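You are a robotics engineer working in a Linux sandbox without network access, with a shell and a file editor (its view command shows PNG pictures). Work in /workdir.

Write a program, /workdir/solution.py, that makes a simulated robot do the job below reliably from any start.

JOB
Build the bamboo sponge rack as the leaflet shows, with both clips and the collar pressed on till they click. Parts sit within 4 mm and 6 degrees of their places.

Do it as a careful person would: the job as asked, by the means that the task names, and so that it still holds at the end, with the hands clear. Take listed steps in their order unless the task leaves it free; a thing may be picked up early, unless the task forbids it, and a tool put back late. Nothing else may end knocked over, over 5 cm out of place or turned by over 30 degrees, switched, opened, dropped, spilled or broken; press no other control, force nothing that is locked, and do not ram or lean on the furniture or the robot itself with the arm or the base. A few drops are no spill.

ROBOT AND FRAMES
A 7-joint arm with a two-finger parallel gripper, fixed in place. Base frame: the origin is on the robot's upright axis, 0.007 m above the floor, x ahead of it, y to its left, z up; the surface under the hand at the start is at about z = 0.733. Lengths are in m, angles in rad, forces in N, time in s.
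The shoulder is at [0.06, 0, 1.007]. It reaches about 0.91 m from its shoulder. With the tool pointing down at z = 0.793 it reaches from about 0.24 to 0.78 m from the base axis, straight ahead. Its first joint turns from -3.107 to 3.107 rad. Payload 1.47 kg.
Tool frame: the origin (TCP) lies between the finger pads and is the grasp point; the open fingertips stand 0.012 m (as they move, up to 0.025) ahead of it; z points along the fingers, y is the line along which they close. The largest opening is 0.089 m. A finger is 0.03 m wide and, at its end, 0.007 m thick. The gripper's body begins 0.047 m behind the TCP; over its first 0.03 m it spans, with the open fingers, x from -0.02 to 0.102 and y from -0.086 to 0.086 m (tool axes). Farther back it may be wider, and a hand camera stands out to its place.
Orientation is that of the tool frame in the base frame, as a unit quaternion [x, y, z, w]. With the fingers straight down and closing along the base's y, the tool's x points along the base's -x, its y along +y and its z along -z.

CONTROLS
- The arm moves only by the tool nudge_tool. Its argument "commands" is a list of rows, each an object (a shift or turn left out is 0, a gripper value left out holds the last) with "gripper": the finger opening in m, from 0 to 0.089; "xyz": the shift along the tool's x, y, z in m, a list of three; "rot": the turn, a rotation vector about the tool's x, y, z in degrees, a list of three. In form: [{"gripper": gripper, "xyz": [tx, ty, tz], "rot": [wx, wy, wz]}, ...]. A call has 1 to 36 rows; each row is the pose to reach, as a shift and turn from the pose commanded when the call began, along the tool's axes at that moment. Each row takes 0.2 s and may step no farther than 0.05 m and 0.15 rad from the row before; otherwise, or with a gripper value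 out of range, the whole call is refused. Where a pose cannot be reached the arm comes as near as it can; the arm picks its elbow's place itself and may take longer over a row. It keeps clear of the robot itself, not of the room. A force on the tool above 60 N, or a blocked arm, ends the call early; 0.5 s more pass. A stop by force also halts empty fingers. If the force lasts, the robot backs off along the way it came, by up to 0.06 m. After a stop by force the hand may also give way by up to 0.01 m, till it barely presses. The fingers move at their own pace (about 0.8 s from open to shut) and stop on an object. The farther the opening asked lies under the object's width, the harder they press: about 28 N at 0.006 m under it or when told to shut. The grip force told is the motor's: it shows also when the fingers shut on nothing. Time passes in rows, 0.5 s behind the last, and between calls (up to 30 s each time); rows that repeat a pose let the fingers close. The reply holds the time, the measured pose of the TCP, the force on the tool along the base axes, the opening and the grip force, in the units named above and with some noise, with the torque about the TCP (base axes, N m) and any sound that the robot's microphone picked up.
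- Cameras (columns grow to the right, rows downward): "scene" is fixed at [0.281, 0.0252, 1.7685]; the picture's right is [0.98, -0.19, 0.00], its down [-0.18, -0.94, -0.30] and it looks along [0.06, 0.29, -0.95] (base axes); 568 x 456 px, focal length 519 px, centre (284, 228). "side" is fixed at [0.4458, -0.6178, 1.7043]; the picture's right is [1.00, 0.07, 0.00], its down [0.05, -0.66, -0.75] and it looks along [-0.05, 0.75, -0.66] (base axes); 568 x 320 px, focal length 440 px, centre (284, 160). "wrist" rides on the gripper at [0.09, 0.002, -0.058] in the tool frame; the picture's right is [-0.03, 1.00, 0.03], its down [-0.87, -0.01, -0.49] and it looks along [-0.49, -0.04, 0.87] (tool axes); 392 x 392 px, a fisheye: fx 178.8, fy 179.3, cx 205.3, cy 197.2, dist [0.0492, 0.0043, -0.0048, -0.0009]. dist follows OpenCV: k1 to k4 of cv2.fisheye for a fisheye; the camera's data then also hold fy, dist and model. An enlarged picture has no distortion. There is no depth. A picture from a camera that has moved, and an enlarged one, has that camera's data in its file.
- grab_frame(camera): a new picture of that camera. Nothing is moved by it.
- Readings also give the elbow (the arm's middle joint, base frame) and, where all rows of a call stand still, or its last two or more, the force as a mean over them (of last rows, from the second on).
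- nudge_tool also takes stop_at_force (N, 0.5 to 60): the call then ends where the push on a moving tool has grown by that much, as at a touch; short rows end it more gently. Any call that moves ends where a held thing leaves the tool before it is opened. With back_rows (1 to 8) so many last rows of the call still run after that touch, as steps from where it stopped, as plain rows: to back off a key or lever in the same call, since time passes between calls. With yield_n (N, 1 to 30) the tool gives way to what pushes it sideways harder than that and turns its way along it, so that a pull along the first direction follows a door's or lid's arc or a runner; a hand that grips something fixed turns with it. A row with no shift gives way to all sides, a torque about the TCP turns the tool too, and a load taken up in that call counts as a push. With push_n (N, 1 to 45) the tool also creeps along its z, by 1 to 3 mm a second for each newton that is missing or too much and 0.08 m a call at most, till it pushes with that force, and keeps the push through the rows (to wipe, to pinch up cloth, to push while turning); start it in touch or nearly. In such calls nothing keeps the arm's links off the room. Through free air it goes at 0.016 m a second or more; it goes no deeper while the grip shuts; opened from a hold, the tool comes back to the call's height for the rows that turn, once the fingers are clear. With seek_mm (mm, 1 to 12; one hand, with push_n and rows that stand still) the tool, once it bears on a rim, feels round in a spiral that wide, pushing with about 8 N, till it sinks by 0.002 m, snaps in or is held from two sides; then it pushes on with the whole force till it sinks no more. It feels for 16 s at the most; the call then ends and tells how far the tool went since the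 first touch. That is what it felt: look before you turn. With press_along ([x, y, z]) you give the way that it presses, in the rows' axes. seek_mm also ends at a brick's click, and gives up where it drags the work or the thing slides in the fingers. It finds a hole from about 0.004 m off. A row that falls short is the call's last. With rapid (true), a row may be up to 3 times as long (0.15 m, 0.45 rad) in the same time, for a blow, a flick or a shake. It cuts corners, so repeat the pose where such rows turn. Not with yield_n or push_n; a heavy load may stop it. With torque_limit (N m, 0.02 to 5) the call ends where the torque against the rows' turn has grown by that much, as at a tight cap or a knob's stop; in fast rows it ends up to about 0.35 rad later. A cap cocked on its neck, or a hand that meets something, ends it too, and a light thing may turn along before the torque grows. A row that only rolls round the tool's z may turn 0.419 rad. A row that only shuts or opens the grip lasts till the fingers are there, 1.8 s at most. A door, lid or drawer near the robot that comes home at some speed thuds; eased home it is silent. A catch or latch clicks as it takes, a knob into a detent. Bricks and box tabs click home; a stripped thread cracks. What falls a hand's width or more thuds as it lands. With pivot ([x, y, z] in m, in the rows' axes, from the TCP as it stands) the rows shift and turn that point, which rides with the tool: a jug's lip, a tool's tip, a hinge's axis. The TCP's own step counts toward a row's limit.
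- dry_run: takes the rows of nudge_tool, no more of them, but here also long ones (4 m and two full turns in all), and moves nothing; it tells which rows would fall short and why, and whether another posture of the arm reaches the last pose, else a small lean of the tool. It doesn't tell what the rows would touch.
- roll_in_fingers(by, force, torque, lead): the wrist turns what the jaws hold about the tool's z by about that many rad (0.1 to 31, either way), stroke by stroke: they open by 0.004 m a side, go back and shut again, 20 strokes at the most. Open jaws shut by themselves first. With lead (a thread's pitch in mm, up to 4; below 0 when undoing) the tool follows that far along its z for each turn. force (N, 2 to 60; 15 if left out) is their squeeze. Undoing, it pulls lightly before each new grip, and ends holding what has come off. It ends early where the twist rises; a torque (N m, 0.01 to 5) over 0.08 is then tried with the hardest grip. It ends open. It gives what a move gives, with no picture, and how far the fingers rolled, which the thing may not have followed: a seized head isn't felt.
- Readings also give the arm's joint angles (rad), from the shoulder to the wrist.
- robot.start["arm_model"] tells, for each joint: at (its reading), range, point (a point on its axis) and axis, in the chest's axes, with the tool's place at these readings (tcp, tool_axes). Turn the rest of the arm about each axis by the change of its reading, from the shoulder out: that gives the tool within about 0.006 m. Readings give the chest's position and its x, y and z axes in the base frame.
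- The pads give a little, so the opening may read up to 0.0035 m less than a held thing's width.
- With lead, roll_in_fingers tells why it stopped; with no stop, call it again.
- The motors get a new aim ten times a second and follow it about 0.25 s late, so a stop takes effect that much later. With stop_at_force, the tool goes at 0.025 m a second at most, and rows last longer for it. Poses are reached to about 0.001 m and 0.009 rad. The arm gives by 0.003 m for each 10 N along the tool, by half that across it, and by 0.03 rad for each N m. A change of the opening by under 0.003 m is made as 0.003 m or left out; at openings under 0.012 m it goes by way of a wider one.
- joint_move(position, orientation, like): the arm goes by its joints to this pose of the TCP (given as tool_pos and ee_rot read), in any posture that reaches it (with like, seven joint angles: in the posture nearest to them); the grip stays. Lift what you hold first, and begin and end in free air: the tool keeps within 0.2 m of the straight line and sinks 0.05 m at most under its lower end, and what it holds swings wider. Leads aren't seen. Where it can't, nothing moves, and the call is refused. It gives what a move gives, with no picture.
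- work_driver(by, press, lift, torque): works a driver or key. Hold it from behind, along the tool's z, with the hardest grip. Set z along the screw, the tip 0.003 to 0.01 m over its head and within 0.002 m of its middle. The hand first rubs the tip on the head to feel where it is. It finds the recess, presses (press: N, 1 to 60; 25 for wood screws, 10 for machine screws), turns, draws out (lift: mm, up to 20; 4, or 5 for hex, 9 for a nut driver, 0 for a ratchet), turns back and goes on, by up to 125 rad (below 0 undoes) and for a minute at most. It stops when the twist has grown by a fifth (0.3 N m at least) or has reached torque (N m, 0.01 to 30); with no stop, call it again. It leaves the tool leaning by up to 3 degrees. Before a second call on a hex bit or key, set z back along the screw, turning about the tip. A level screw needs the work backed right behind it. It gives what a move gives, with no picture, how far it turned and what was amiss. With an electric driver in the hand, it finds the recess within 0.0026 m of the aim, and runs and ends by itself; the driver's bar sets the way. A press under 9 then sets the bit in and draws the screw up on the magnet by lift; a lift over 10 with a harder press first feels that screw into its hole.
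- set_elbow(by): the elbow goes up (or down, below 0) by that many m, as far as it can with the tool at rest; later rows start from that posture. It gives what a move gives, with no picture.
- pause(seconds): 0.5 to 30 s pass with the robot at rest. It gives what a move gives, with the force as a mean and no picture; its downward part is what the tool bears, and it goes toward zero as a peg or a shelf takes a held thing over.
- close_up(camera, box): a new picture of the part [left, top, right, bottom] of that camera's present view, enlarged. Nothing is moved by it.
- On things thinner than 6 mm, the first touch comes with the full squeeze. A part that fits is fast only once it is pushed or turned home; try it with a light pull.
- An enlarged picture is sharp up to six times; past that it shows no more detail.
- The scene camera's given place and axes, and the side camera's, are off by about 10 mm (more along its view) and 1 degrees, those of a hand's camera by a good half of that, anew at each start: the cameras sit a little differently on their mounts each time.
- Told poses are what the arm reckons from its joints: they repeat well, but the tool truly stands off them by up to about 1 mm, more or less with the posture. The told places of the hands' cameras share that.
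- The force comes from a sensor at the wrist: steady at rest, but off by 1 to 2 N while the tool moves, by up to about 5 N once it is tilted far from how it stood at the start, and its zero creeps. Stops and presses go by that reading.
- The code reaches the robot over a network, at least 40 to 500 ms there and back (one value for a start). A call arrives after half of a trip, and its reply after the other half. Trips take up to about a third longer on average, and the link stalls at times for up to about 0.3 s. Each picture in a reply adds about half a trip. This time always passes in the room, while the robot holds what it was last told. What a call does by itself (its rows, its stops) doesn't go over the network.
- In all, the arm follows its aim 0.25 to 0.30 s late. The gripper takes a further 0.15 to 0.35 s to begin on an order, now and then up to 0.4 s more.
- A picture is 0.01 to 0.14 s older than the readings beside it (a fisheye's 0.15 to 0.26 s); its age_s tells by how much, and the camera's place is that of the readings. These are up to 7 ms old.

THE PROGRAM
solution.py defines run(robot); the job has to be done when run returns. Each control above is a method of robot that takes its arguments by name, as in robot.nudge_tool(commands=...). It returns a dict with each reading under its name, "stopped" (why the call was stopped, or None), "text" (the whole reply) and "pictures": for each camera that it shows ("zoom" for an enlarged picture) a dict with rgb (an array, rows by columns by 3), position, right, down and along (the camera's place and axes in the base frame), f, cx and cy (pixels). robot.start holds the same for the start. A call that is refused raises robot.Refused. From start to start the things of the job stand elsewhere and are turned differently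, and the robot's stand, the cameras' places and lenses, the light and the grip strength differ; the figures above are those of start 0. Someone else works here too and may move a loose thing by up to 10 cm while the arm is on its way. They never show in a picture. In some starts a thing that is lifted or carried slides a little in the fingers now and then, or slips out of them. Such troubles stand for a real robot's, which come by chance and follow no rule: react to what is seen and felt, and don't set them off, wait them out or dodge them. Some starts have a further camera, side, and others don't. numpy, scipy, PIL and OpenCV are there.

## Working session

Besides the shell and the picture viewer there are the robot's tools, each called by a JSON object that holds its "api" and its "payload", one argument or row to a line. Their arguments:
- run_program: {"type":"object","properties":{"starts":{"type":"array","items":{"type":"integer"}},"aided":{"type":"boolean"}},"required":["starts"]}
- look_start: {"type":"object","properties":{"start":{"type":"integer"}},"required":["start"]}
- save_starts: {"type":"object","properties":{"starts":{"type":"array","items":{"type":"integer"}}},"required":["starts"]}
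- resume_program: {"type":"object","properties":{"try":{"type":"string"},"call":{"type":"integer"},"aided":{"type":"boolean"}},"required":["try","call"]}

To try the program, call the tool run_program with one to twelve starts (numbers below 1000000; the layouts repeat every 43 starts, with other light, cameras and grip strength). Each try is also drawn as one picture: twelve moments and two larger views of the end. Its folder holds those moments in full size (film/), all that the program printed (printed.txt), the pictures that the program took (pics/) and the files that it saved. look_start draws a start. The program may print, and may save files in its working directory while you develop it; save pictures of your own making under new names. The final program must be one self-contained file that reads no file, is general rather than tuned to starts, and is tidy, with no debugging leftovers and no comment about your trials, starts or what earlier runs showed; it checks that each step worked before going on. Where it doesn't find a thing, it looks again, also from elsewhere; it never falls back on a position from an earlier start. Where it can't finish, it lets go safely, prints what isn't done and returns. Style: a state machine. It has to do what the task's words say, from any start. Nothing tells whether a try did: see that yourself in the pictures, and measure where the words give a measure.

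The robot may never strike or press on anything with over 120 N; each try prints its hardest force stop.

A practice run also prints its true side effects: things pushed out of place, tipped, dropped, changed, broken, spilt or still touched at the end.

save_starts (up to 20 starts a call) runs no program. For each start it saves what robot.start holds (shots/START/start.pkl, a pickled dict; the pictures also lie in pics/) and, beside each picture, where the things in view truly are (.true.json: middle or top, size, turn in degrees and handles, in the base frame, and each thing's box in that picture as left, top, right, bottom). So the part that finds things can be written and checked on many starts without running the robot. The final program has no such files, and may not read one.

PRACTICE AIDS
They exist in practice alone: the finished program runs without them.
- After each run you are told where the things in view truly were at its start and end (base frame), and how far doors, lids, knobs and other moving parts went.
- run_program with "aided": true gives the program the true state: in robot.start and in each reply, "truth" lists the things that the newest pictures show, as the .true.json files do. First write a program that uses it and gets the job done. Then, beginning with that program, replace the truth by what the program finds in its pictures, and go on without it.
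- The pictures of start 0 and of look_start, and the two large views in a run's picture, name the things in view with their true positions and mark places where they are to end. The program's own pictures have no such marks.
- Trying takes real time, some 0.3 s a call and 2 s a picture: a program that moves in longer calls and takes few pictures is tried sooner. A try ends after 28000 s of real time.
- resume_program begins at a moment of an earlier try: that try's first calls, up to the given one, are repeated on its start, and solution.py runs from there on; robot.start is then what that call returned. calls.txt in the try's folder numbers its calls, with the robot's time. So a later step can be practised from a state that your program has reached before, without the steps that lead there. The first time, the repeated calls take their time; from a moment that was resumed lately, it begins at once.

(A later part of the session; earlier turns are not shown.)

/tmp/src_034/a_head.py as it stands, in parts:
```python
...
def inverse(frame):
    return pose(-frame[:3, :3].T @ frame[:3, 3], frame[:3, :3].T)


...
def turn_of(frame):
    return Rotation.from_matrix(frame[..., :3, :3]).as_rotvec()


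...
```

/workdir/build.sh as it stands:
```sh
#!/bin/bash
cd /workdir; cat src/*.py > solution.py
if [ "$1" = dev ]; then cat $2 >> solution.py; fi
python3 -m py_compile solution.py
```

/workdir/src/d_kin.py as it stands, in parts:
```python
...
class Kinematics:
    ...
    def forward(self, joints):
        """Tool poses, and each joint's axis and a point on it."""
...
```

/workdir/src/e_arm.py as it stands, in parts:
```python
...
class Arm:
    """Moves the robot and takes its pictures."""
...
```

{"api": "save_starts", "payload": {
  "starts": [20,21,22,23,24,25,26,27,28,29,30,31,64,65,67,70,72,73]
}}

```text
shots/20: start.pkl, pics/000_scene.true.json, pics/000_wrist.true.json, pics/000_side.true.json
shots/21: start.pkl, pics/000_scene.true.json, pics/000_wrist.true.json, pics/000_side.true.json
shots/22: start.pkl, pics/000_scene.true.json, pics/000_wrist.true.json, pics/000_side.true.json
shots/23: start.pkl, pics/000_scene.true.json, pics/000_wrist.true.json, pics/000_side.true.json
shots/24: start.pkl, pics/000_scene.true.json, pics/000_wrist.true.json, pics/000_side.true.json
shots/25: start.pkl, pics/000_scene.true.json, pics/000_wrist.true.json, pics/000_side.true.json
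shots/26: start.pkl, pics/000_scene.true.json, pics/000_wrist.true.json, pics/000_side.true.json
shots/27: start.pkl, pics/000_scene.true.json, pics/000_wrist.true.json, pics/000_side.true.json
shots/28: start.pkl, pics/000_scene.true.json, pics/000_wrist.true.json, pics/000_side.true.json
shots/29: start.pkl, pics/000_scene.true.json, pics/000_wrist.true.json, pics/000_side.true.json
shots/30: start.pkl, pics/000_scene.true.json, pics/000_wrist.true.json, pics/000_side.true.json
shots/31: start.pkl, pics/000_scene.true.json, pics/000_wrist.true.json, pics/000_side.true.json
shots/64: start.pkl, pics/000_scene.true.json, pics/000_wrist.true.json, pics/000_side.true.json
shots/65: start.pkl, pics/000_scene.true.json, pics/000_wrist.true.json, pics/000_side.true.json
shots/67: start.pkl, pics/000_scene.true.json, pics/000_wrist.true.json, pics/000_side.true.json
shots/70: start.pkl, pics/000_scene.true.json, pics/000_wrist.true.json, pics/000_side.true.json
shots/72: start.pkl, pics/000_scene.true.json, pics/000_wrist.true.json, pics/000_side.true.json
shots/73: start.pkl, pics/000_scene.true.json, pics/000_wrist.true.json, pics/000_side.true.json
```

```bash
cd /workdir && cat > /tmp/dev_probe.py <<'EOF'


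def run(robot):
    np.set_printoptions(precision=2, suppress=True, linewidth=170)
    arm = Arm(robot); K = arm.kinematics; out = open('log.txt', 'w')
    safe = np.array([-1.0, -0.5, 0, 2.3, 0.5, 1.1, -1.5])
    def go(j):
        T = K.forward(j[None])[0][0]
        try: r = robot.joint_move(position=T[:3, 3].tolist(), like=j.tolist(), orientation=Rotation.from_matrix(T[:3, :3]).as_quat().tolist()); arm.aim = T; return f"ok {np.abs(np.array(r['joint angles']) - j).max():.2f} {r['stopped']}"
        except robot.Refused as e:
            s = inverse(arm.aim) @ T
            try: t = robot.dry_run(commands=[{'xyz': s[:3, 3].tolist(), 'rot': np.degrees(turn_of(s)).tolist()}])['text']
            except robot.Refused as e2: t = str(e2)
            return f'REFUSED {str(e)[:30]} | {t[:260]}'
    print(go(safe), file=out)
    for j5, j6, j7 in ((1.39, .85, -1.97), (1.39, .85, 0), (0, .85, -1.5), (0, 1.3, -1.5)):
        for j4 in (2.7, 2.8, 2.85, 2.9, 2.95, 3.0, 3.05):
            j = np.array([-1.08, -0.77 - .3 * (j6 > 1), 0, j4, j5, j6, j7]); z = K.forward(j[None])[0][0][2, 3]
            if z < .86: continue
            r = go(j); print(j, round(z, 2), r, file=out, flush=True)
            if 'REF' in r: break
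        go(safe)
EOF
./build.sh dev /tmp/dev_probe.py
```

```text
(no output)
```

{"api": "run_program", "payload": {
  "starts": [66]
}}

```text
start 66: the program ran to its end; ended at 11 s after 15 calls; force stops 0; side effects: none; picture: runs/043_start66/film.png
truly, at the start (base frame, m): end panel middle [0.554, -0.138, 0.819], turned 94.0 degrees; end panel middle [0.552, -0.163, 0.819], turned 96.0 degrees; slat middle [0.594, 0.193, 0.762], turned -92.0 degrees; slat middle [0.457, 0.294, 0.762], turned -174.0 degrees; slat middle [0.431, 0.485, 0.757], turned 153.0 degrees; slat middle [0.448, 0.375, 0.762], turned -174.0 degrees; cloth rail middle [0.444, 0.416, 0.76], turned -174.0 degrees; brush holder middle [0.639, -0.252, 0.797], turned -158.0 degrees; scourer holder middle [0.522, -0.29, 0.772], turned 0.0 degrees; rail clip middle [0.373, -0.127, 0.759], turned 57.0 degrees; rail clip middle [0.341, -0.222, 0.749], turned 175.0 degrees; brush collar middle [0.56, -0.201, 0.76], turned -12.0 degrees
truly, at the end (base frame, m): end panel middle [0.554, -0.138, 0.819], turned 94.0 degrees; end panel middle [0.552, -0.163, 0.819], turned 96.0 degrees; slat middle [0.594, 0.193, 0.762], turned -92.0 degrees; slat middle [0.457, 0.294, 0.762], turned -174.0 degrees; slat middle [0.431, 0.485, 0.757], turned 153.0 degrees; slat middle [0.448, 0.375, 0.762], turned -174.0 degrees; cloth rail middle [0.444, 0.416, 0.76], turned -174.0 degrees; brush holder middle [0.639, -0.252, 0.797], turned -158.0 degrees; scourer holder middle [0.522, -0.29, 0.772], turned 0.0 degrees; rail clip middle [0.373, -0.127, 0.759], turned 57.0 degrees; rail clip middle [0.341, -0.222, 0.749], turned 175.0 degrees; brush collar middle [0.56, -0.201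, 0.76], turned -12.0 degrees
```

```bash
cd /workdir && cat runs/042_start66/log.txt; ./build.sh dev dev_log.py
```

```text
cat: runs/042_start66/log.txt: No such file or directory
```

```bash
cd /workdir && cat runs/043_start66/log.txt; cmp runs/043_start66/solution.py solution.py | head -1
```

```text
ok 0.01 None
[-1.08 -0.77  0.    2.7   1.39  0.85 -1.97] 1.11 REFUSED it found no way there; nothing | every row is in reach
[-1.08 -0.77  0.    2.7   1.39  0.85  0.  ] 1.11 REFUSED it found no way there; nothing | every row is in reach
[-1.08 -0.77  0.    2.7   0.    0.85 -1.5 ] 1.0 REFUSED it found no way there; nothing | every row is in reach
[-1.08 -1.07  0.    2.7   0.    1.3  -1.5 ] 1.03 REFUSED it found no way there; nothing | every row is in reach
runs/043_start66/solution.py solution.py differ: byte 135465, line 2598
```

```bash
cd /workdir && ls && wc -l src/*.py && cat build.sh
```

```text
DROPS
MAXTROUBLE
__pycache__
build.sh
cal16.pkl
chk.py
cr.py
dev_collect.py
dev_log.py
ed.py
lg.sh
m1.py
m2.py
m3.py
m4.py
m5.py
meas.py
mont.py
nu.sh
off.py
pics
pl.py
rect.py
res.py
resume.pkl
resume_4.pkl
resume_7.pkl
resume_8.pkl
rl.py
runs
shots
solution.py
sq.sh
src
start0
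sv.py
t1.py
t10.py
t11.py
t12.py
t13.py
t14.py
t15.py
t16.py
t17.py
t18.py
t19.py
t2.py
t20.py
t21.py
t3.py
t4.py
t5.py
t6.py
t7.py
t8.py
t9.py
tab.py
tp.py
tq.py
tr.sh
tv.py
xp.py
   251 src/a_head.py
   267 src/b_parts.py
   179 src/c_fit.py
    69 src/d_kin.py
   255 src/e_arm.py
   198 src/f_find.py
   398 src/g_world.py
   114 src/h_move.py
   285 src/i_grasp.py
    60 src/j_gauge.py
   519 src/k_job.py
  2595 total
#!/bin/bash
cd /workdir; cat src/*.py > solution.py
if [ "$1" = dev ]; then cat $2 >> solution.py; fi
python3 -m py_compile solution.py
```

```bash
cd /workdir && cat src/a_head.py src/d_kin.py && cat /tmp/dev_probe.py && cat runs/043*/printed.txt | head -60
```

```text
"""Builds the bamboo sponge rack: end panels, slats, rail, clips, holders, collar.

Parts are found and followed by fitting their edge models to close-ups of the scene and wrist
cameras. Poses are 4x4 matrices in the robot's base frame. The rack's frame lies under the middle
of its base, x toward the two rings, y toward the leaflet.
"""
import contextlib
import copy
import enum
import functools
import itertools
import operator
import re
from collections import namedtuple
from dataclasses import dataclass

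import cv2
import numpy as np
from scipy.optimize import least_squares, linprog
from scipy.spatial import KDTree
from scipy.spatial.transform import Rotation

MM = 0.001
X, Y, Z = np.eye(3)


# ------------------------------------------------------------------------------------------ poses

def pose(position=(0, 0, 0), turn=(0, 0, 0)):
    """A pose from a position and a rotation vector or matrix."""
    out = np.eye(4)
    turn = np.array(turn, float)
    out[:3, :3] = turn if turn.ndim == 2 else cv2.Rodrigues(turn)[0]
    out[:3, 3] = position
    return out


def inverse(frame):
    return pose(-frame[:3, :3].T @ frame[:3, 3], frame[:3, :3].T)


def carry(frame, points):
    return np.asarray(points) @ frame[:3, :3].T + frame[:3, 3]


def shifted(frame, shift):
    return pose(shift) @ frame


def turn_of(frame):
    return Rotation.from_matrix(frame[..., :3, :3]).as_rotvec()


def unit(vector):
    return vector / np.maximum(np.linalg.norm(vector, axis=-1, keepdims=True), 1e-12)


def angle_between(a, b):
    return float(np.arccos(np.clip(unit(a) @ unit(b), -1, 1)))


def turn_onto(a, b):
    """The shortest rotation vector that takes direction a to direction b."""
    return unit(np.cross(a, b)) * angle_between(a, b)


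def turned(frame, turn, about=None):
    """The pose turned about a point, by default its own origin."""
    about = frame[:3, 3] if about is None else about
    return pose(about, turn) @ pose(-about) @ frame


def distance(a, b):
    return float(np.linalg.norm(a[:3, 3] - b[:3, 3]))


def within(a, b, metres, degrees):
    return distance(a, b) < metres and np.linalg.norm(turn_of(inverse(a) @ b)) < np.radians(degrees)


# ----------------------------------------------------------------------------------------- shapes

class Solid:
    """A union of boxes, for sight lines and clearances."""

    def __init__(self, frames, halves):
        self.frames = np.array(frames, float).reshape(-1, 4, 4)
        self.halves = np.array(halves, float).reshape(-1, 3)

    @staticmethod
    def of_corners(corners):
        corners = np.array(corners, float)
        return Solid([pose(c.mean(0)) for c in corners], np.abs(corners[:, 1] - corners[:, 0]) / 2)

    @staticmethod
    def union(solids):
        solids = [Solid([], []), *solids]
        return Solid(np.concatenate([s.frames for s in solids]), np.concatenate([s.halves for s in solids]))

    def __getitem__(self, which):
        return Solid(self.frames[which], self.halves[which])

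    def at(self, frame):
        return Solid(frame @ self.frames, self.halves)

    def _local(self, points):
        frames = self.frames.astype(np.float32)
        return frames[:, :3, :3].transpose(0, 2, 1) @ (points.T.astype(np.float32) - frames[:, :3, 3:])

    def hides(self, points, eye):
        """Which of the points cannot be seen from the eye."""
        if not len(points):
            return np.zeros(0, bool)
        rays, centres = unit(points - eye), self.frames[:, :3, 3] - eye
        aim = unit(rays.mean(0))
        size = np.linalg.norm(self.halves, axis=1) / np.maximum(np.linalg.norm(centres, axis=1), 1e-6)
        cone = np.linalg.norm(rays - aim, axis=1).max() + np.where(size < 0.7, 1.1 * size, 2)
        boxes = self[np.linalg.norm(unit(centres) - aim, axis=1) < cone]
        start = boxes._local(points - 0.6 * MM * rays)
        way = boxes._local(eye[None]) - start
        way[way == 0] = 1e-9
        half = np.maximum(boxes.halves - 0.1 * MM, 0).astype(np.float32)[:, :, None]
        middle, spread = -start / way, half / np.abs(way)
        enter, leave = (middle - spread).max(1), (middle + spread).min(1)
        return ((enter < leave) & (leave > 0) & (leave < 1)).any(0)

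    def corners(self):
        signs = np.array(list(itertools.product((-1, 1), repeat=3)))
        local = self.halves[:, None] * signs
        return (local @ self.frames[:, :3, :3].transpose(0, 2, 1) + self.frames[:, None, :3, 3]).reshape(-1, 3)

    def gap(self, other, limit=0.03):
        """The least gap to another solid, told up to the limit; negative where the two overlap."""
        spans = [solid.frames[:, :3, :3] * solid.halves[:, None] for solid in (self, other)]
        apart = self.frames[:, None, :3, 3] - other.frames[:, :3, 3]
        rough = np.abs(apart) - np.abs(spans[0]).sum(2)[:, None] - np.abs(spans[1]).sum(2)
        i, j = np.nonzero(rough.max(2) < limit)
        own, others = self.frames[i, :3, :3].transpose(0, 2, 1), other.frames[j, :3, :3].transpose(0, 2, 1)
        crossed = np.cross(own[:, :, None], others[:, None]).reshape(-1, 9, 3)
        axes = np.concatenate([own, others, unit(crossed + 1e-9)], 1)
        extents = np.abs(axes @ np.concatenate([spans[0][i], spans[1][j]], 2)).sum(2)
        return float((np.abs(axes @ apart[i, j, :, None])[..., 0] - extents).max(1).min(initial=limit))

    def cloud(self, step):
        """Points all over the boxes' faces."""
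        out = []
        for frame, half in zip(self.frames, self.halves):
            ticks = [np.linspace(-1, 1, 2 + int(2 * h / step)) for h in half]
            grid = np.stack(np.meshgrid(*ticks), -1).reshape(-1, 3)
            out.append(carry(frame, grid[np.abs(grid).max(1) == 1] * half))
        return np.concatenate(out)


NOTHING = Solid([], [])


class Shape:
    """A thing's edges and volume. It is drawn in millimetres; `done` scales it to metres."""

    def __init__(self, step=3.0, softness=1.0):
        self.step, self.softness = step, softness       # the spacing of its edge points; how vague its edges look
        self._rows, self._frames, self._halves, self._walls = [], [], [], []
        self.mouth = np.zeros((2, 0, 3))        # points on the rim of an opening, and points just inside it

    def line(self, a, b, normal, other):
        count = max(1, int(np.linalg.norm(b - a) / self.step + 0.37))
        for k in range(count):
            self._rows.append([a + (b - a) * (k + 0.5) / count, unit(b - a), normal, other])

    def prism(self, outline, low, high, axes=(X, Y, Z), caps=(-1, 1)):
        """The edges of an anticlockwise outline drawn out along the third axis."""
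        u, v, w = axes
        corners = [a * u + b * v for a, b in outline]
        sides = [unit(b - a) for a, b in zip(corners, corners[1:] + corners[:1])]
        normals = [(side @ v) * u - (side @ u) * v for side in sides]
        for k, (a, b) in enumerate(zip(corners, corners[1:] + corners[:1])):
            for cap in caps:
                level = (high if cap > 0 else low) * w
                self.line(a + level, b + level, normals[k], cap * w)
            if normals[k] @ normals[k - 1] < 0.85:
                self.line(a + low * w, a + high * w, normals[k], normals[k - 1])

    def fill(self, a, b, frame=np.eye(4)):
        self._frames.append(frame @ pose(np.add(a, b) / 2))
        self._halves.append(np.abs(np.subtract(b, a)) / 2)

    def block(self, a, b):
        self.prism([(a[0], a[1]), (b[0], a[1]), (b[0], b[1]), (a[0], b[1])], a[2], b[2])
        self.fill(a, b)

    def lathe(self, profile, frame=np.eye(4)):
        """The rims and outer walls of an anticlockwise (radius, height) profile turned about z."""
        profile = np.array(profile, float)
        normals = unit(np.diff(profile, axis=0))[:, ::-1] * [1, -1]
        for k, (radius, height) in enumerate(profile[1:-1], 1):
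            count = 4 * max(4, int(1.6 * radius / self.step))
            for angle in np.arange(count) * 2 * np.pi / count:
                out, along, up = (frame @ pose(turn=angle * Z))[:3, :3].T
                faces = [n[0] * out + n[1] * up for n in normals[k - 1:k + 1]]
                self._rows.append([frame[:3, 3] + radius * out + height * up, along, *faces])
        for (radius, low), (_, high), normal in zip(profile, profile[1:], normals):
            if normal[0] > 0.999:
                count = max(2, int((high - low) / self.step + 0.37))
                for height in low + (high - low) * (np.arange(count) + 0.5) / count:
                    self._walls += [[*carry(frame, height * Z), side * radius, *frame[:3, 2]] for side in (-1, 1)]

    def fill_tube(self, inner, outer, low, high, frame=np.eye(4)):
        for angle in np.arange(16) * np.pi / 8:
            self.fill((inner, -0.19 * outer, low), (0.98 * outer, 0.19 * outer, high), frame @ pose(turn=angle * Z))

    def fill_rod(self, radius, low, high, frame=np.eye(4)):
        a, b = radius * np.cos(np.pi / 8), radius * np.sin(np.pi / 8)
        for angle in np.arange(4) * np.pi / 4:
            self.fill((-a, -b, low), (a, b, high), frame @ pose(turn=angle * Z))

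    def done(self, scale):
        size = scale * MM
        self.points, self.tangents, *self.faces = np.array(self._rows).transpose(1, 0, 2)
        self.points, self.mouth = self.points * size, np.multiply(self.mouth, size)
        self.walls = np.array(self._walls).reshape(-1, 7) * ([size] * 4 + [1] * 3)
        self.solid = Solid(self._frames, np.array(self._halves) * size)
        self.solid.frames[:, :3, 3] *= size
        self.corners = self.solid.corners()
        self.radius = float(np.linalg.norm(self.corners, axis=1).max())
        self.skin = np.random.default_rng(0).permutation(self.solid.cloud(2 * self.step * MM))[:150]
        return self

    def samples(self, count):
        """Some edge points with their directions and faces, and for those on a round wall's axis, its radius."""
        walls = np.pad(self.walls[:, [0, 1, 2, 4, 5, 6]], ((0, 0), (0, 6)))
        rows = np.concatenate([np.hstack([self.points, self.tangents, *self.faces]), walls])
        radii = np.append(np.zeros(len(self.points)), self.walls[:, 3])
        some = np.random.default_rng(0).permutation(len(rows))[:count]
        return np.float32(rows[some]).T.reshape(4, 3, -1), np.float32(radii[some])

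    def edges_from(self, eye):
        """Points, directions and outward ways of the edges and outlines that show from an eye in the shape's frame."""
        sight = unit(eye - self.points)
        facing = np.maximum(*[(face * sight).sum(1) for face in self.faces]) > 0.03
        centre, radius, axis = self.walls[:, :3], self.walls[:, 3:4], self.walls[:, 4:]
        across = np.cross(axis, eye - centre)
        ratio = np.clip(radius / np.maximum(np.linalg.norm(across, axis=1, keepdims=True), 1e-9), -1, 1)
        outline = centre + radius * (ratio * np.cross(unit(across), axis) + np.sqrt(1 - ratio ** 2) * unit(across))
        beside = np.abs(ratio[:, 0]) < 0.8
        points = np.concatenate([self.points[facing], outline[beside]])
        tangents = np.concatenate([self.tangents[facing], axis[beside]])
        outwards = np.concatenate([sum(self.faces)[facing], unit(outline - centre)[beside]])
        shown = ~self.solid.hides(points, eye) & (np.abs((tangents * unit(eye - points)).sum(1)) < 0.97)
        return points[shown], tangents[shown], outwards[shown]


# ------------------------------------------------------------------------------------- kinematics

JOINT_ROOM = 0.06
STRETCHED, FOLDED = 0.4, 2.85       # the elbow: nearly straight; with the forearm close to the upper arm


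class Kinematics:
    """Forward and inverse kinematics, for many postures at once."""

    def __init__(self, start):
        model = start["arm_model"]
        self.home = np.array(model["at"])
        self.limits = np.array(model["range"], float)
        self.limits[3, 0] = STRETCHED
        self.axes = unit(np.array(model["axis"]))
        self.points = np.array(model["point"]) + start["chest position"]
        self.shoulder = self.points[0]
        axes = Rotation.from_matrix(np.array(model["tool_axes"]).T).as_matrix()
        self.tool = pose(np.add(model["tcp"], start["chest position"]), axes)
        self.skews = np.array([np.cross(np.eye(3), axis) for axis in self.axes])

    def forward(self, joints):
        """Tool poses, and each joint's axis and a point on it."""
        frames = np.tile(np.eye(4), (len(joints), 1, 1))
        step = frames.copy()
        axes, points = [], []
        for angles, axis, point, skew in zip(joints.T[..., None, None] - self.home[:, None, None, None],
                                             self.axes, self.points, self.skews):
            axes.append(frames[:, :3, :3] @ axis)
            points.append(frames[:, :3, :3] @ point + frames[:, :3, 3])
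            step[:, :3, :3] = np.eye(3) + np.sin(angles) * skew + (1 - np.cos(angles)) * (skew @ skew)
            step[:, :3, 3] = point - step[:, :3, :3] @ point
            frames = frames @ step
        return frames @ self.tool, np.stack(axes, 1), np.stack(points, 1)

    def follow(self, goals, joints, rounds=14):
        """The postures near the given ones that reach the goals, and their room to any limit (-1: no reach)."""
        joints = np.array(np.broadcast_to(joints, (len(goals), 7)))
        for _ in range(rounds):
            tools, axes, points = self.forward(joints)
            miss = np.c_[goals[:, :3, 3] - tools[:, :3, 3],
                         0.3 * turn_of(goals[:, :3, :3] @ tools[:, :3, :3].transpose(0, 2, 1))]
            rates = np.concatenate([np.cross(axes, tools[:, None, :3, 3] - points), 0.3 * axes], 2)
            rates[:, 2] = 0
            damped = rates.transpose(0, 2, 1) @ rates + 1e-4 * np.eye(6)
            step = (rates @ np.linalg.solve(damped, miss[..., None]))[..., 0]
            joints += step / np.maximum(1, np.abs(step).max(1, keepdims=True) / 0.5)
            joints[:, 3] = np.maximum(joints[:, 3], STRETCHED)
        room = np.minimum(joints - self.limits[:, 0], self.limits[:, 1] - joints).min(1)
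        return joints, np.where((np.linalg.norm(miss, axis=1) < MM) & (joints[:, 3] < FOLDED), room, -1)

    def solve(self, goals, swivels=(0.0, -0.6, 0.6, -1.1, 1.1)):
        """Elbow-up postures for the goals, and their room. The elbow swivels out only to free the wrist."""
        wrist = goals[:, :3, 3] - 0.25 * goals[:, :3, 2] - self.shoulder
        joints = np.tile([0, 0.4, swivels[0], 1.6, 0, 1.1, 0], (len(goals), 1))
        joints[:, 0] = np.arctan2(wrist[:, 1], wrist[:, 0]) - 0.7 * swivels[0]
        rest = self.forward(joints)[0][:, :3, :3].transpose(0, 2, 1) @ goals[:, :3, :3]
        joints[:, 6] = np.arctan2(rest[:, 1, 0] - rest[:, 0, 1], rest[:, 0, 0] + rest[:, 1, 1])
        joints = self.follow(goals, joints)[0]
        joints[:, ::2] = (joints[:, ::2] + np.pi) % (2 * np.pi) - np.pi
        joints, room = self.follow(goals, joints, 3)
        cramped = np.flatnonzero((room > -1) & (room < 2 * JOINT_ROOM))
        if len(cramped) and swivels[1:]:
            others, more = self.solve(goals[cramped], swivels[1:])
            better = more > room[cramped]
            joints[cramped[better]], room[cramped[better]] = others[better], more[better]
        return joints, room




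def run(robot):
    np.set_printoptions(precision=2, suppress=True, linewidth=170)
    arm = Arm(robot); K = arm.kinematics; out = open('log.txt', 'w')
    safe = np.array([-1.0, -0.5, 0, 2.3, 0.5, 1.1, -1.5])
    def go(j):
        T = K.forward(j[None])[0][0]
        try: r = robot.joint_move(position=T[:3, 3].tolist(), like=j.tolist(), orientation=Rotation.from_matrix(T[:3, :3]).as_quat().tolist()); arm.aim = T; return f"ok {np.abs(np.array(r['joint angles']) - j).max():.2f} {r['stopped']}"
        except robot.Refused as e:
            s = inverse(arm.aim) @ T
            try: t = robot.dry_run(commands=[{'xyz': s[:3, 3].tolist(), 'rot': np.degrees(turn_of(s)).tolist()}])['text']
            except robot.Refused as e2: t = str(e2)
            return f'REFUSED {str(e)[:30]} | {t[:260]}'
    print(go(safe), file=out)
    for j5, j6, j7 in ((1.39, .85, -1.97), (1.39, .85, 0), (0, .85, -1.5), (0, 1.3, -1.5)):
        for j4 in (2.7, 2.8, 2.85, 2.9, 2.95, 3.0, 3.05):
            j = np.array([-1.08, -0.77 - .3 * (j6 > 1), 0, j4, j5, j6, j7]); z = K.forward(j[None])[0][0][2, 3]
            if z < .86: continue
            r = go(j); print(j, round(z, 2), r, file=out, flush=True)
            if 'REF' in r: break
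        go(safe)
```

```bash
cd /workdir && cat runs/043*/log.txt; cat src/h_move.py
```

```text
ok 0.01 None
[-1.08 -0.77  0.    2.7   1.39  0.85 -1.97] 1.11 REFUSED it found no way there; nothing | every row is in reach
[-1.08 -0.77  0.    2.7   1.39  0.85  0.  ] 1.11 REFUSED it found no way there; nothing | every row is in reach
[-1.08 -0.77  0.    2.7   0.    0.85 -1.5 ] 1.0 REFUSED it found no way there; nothing | every row is in reach
[-1.08 -1.07  0.    2.7   0.    1.3  -1.5 ] 1.03 REFUSED it found no way there; nothing | every row is in reach
# ----------------------------------------------------------------------------------------- routes

HEADROOM = 0.18     # above the board; the rack does not stand as high
SAFE_GAP = 0.022


class Mover:
    """Takes the arm, and what it carries, from place to place clear of all that is known."""

    def __init__(self, arm, world):
        self.arm, self.world = arm, world
        self.held, self.hold = None, None       # the part in the fingers, and its pose in the tool frame

    def load(self):
        """The hand and what it carries, in the tool frame."""
        carried = self.held.kind.shape.solid.at(self.hold) if self.held else NOTHING
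        return Solid.union([hand_solid(self.arm.opening, self.arm.mount), carried])

    def _gaps(self, start, end, load, obstacles):
        """The gaps to the obstacles along a swing, and the tool's level distances from the swing's two ends."""
        postures = np.linspace(start, end, 12 + int(12 * np.abs(end - start).max()))
        tools, _, points = self.arm.kinematics.forward(postures)
        gaps = [Solid.union([load.at(tool), limb_solid(links)]).gap(obstacles) for tool, links in zip(tools, points)]
        return np.array(gaps), np.linalg.norm(tools[:, :2, 3] - tools[[0, -1], None, :2, 3], axis=2)

    def _raised(self, tool, joints, load, level, obstacles):
        """Stops over a pose from which the load clears a level: straight over it, else leaning or shifted."""
        rise = max(0.0, level - load.at(tool).corners()[:, 2].min())
        inward = unit((self.arm.kinematics.shoulder - tool[:3, 3]) * (1, 1, 0))
        stops = np.array([turned(shifted(tool, rise * Z + way * inward), lean * np.cross(Z, inward))
                          for way in (0, 0.03, -0.03, 0.07, -0.07, 0.12, 0.18) for lean in (0, 0.15, 0.3, -0.15, -0.3)])
        for stop, posture, room in zip(stops, *self.arm.kinematics.follow(stops, joints)):
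            if room > 0.01:
                gaps, ways = self._gaps(joints, posture, load, obstacles)
                if (gaps > np.minimum(min(gaps[0] - 2 * MM, 3 * MM) + 0.15 * ways[0], SAFE_GAP)).all():
                    yield stop, posture

    def _tipping(self, goal):
        """Tells whether a long part is tipped on its way to the goal; its end then sweeps far and less surely."""
        return bool(self.held) and self.held.kind.shape.radius > 0.07 and self.arm.aim[2, :3] @ goal[2, :3] < 0.96

    def _route(self, goal, joints, arriving):
        """Two stops on the way to the goal: over everything with an empty hand, as low as is clear with a part."""
        arm, world, leaving = self.arm, self.world, self.load()
        obstacles, swung = world.solid(but=[self.held]), Solid.union([leaving, arriving])
        if self._tipping(goal):
            carried = self.held.kind.shape.solid.at(self.hold)
            swung = Solid.union([swung, Solid(carried.frames, carried.halves + 0.03)])
        low = (0.035, 0.055, 0.08, 0.12, 0.16) if self.held and len(world.known()) == len(world.parts) else ()
        for height in (*low, HEADROOM, HEADROOM + 0.05, HEADROOM + 0.11):
            stops = [itertools.islice(self._raised(*end, world.level + height, obstacles), 1 if height in low else 3)
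                     for end in ((arm.aim, arm.joints, leaving), (goal, joints, arriving))]
            for first, second in itertools.product(*stops):
                gaps, ways = self._gaps(first[1], second[1], swung, obstacles)
                if (gaps > np.minimum(0.01 + 0.15 * ways.min(0), SAFE_GAP)).all():
                    return first, second
        raise Trouble("there is no clear way for the arm")

    def travel(self, goal, joints=None, opening=None):
        """Goes to the goal; an empty hand can take a new opening on the way."""
        arm = self.arm
        if joints is None:
            (joints,), (room,) = arm.kinematics.solve(goal[None])
            if room < 0.01:
                raise Trouble("that is out of the arm's reach")
        first, second = self._route(goal, joints, self.load() if opening is None else hand_solid(opening, arm.mount))
        pieces = int(np.abs(second[1] - first[1]).max() / 0.5) if self._tipping(goal) else 0
        arm.swing(*first)
        if opening is not None:
            arm.grip(opening)
        for posture in np.linspace(first[1], second[1], pieces + 2)[1:-1]:
            arm.swing(arm.kinematics.forward(posture[None])[0][0], posture)
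        arm.swing(*second)
        straight_down = np.allclose(second[0][:2], goal[:2]) and distance(second[0], goal) > 0.03
        if straight_down and not arm.glide(goal, 0.01, touch=8):
            raise Trouble("the hand met something on its way down")
        arm.swing(goal, joints)

    def view(self, point, span, yaws, leans=(25, 15, 35, 5, 45)):
        """Aims the wrist camera at a point from `span` away, at the first yaw and lean (degrees) in reach."""
        arm, world = self.arm, self.world
        goals = []
        for yaw, lean in itertools.product(yaws, leans):
            tool = pose(turn=world.rack[:3, :3] @ pointing_down(*np.radians([yaw, lean])))
            sight = (tool @ arm.mount)[:3, 2]
            tool = shifted(tool, point - carry(tool @ arm.mount, span * Z))
            short = world.level + HEADROOM - self.load().at(tool).corners()[:, 2].min()
            goals.append(shifted(tool, max(0.0, short) * sight / sight[2]))
        for goal, joints, room in zip(goals, *arm.kinematics.solve(np.array(goals), swivels=(0.0,))):
            if room > 2 * JOINT_ROOM and arm.body(joints).gap(world.clutter()) > SAFE_GAP:
                with contextlib.suppress(Trouble):
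                    self.travel(goal, joints)
                    return True
        return False

    def stand_aside(self):
        """Takes the arm out of the scene camera's sight of the board."""
        arm, middle = self.arm, self.world.rack[:3, 3]
        shoulder = arm.kinematics.shoulder
        ahead = np.arctan2(*(middle - shoulder)[1::-1])
        area = carry(pose(middle, ahead * Z), list(itertools.product(np.linspace(-0.22, 0.22, 8),
                                                                     np.linspace(-0.52, 0.52, 18), [0])))
        goals = np.array([pose(carry(pose(shoulder, bearing * Z), (out, 0, 0.02)), pointing_down(bearing + side))
                          for bearing in ahead + np.radians([-75, -60, -45, 45, 60, 75])
                          for out in (0.3, 0.4) for side in (-QUARTER, QUARTER)])
        postures, room = arm.kinematics.solve(goals, swivels=(0.0,))
        hidden = np.array([arm.body(joints).hides(area, np.array(arm.frames["scene"]["position"])).mean()
                           for joints in postures])
        costs = 10 * hidden + 0.1 * np.abs(postures - arm.joints).max(1) + 0.3 * postures[:, 0] ** 2
        for best in np.argsort(costs + 100 * (room < 2 * JOINT_ROOM))[:8]:
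            with contextlib.suppress(Trouble):
                return self.travel(goals[best], postures[best])
```

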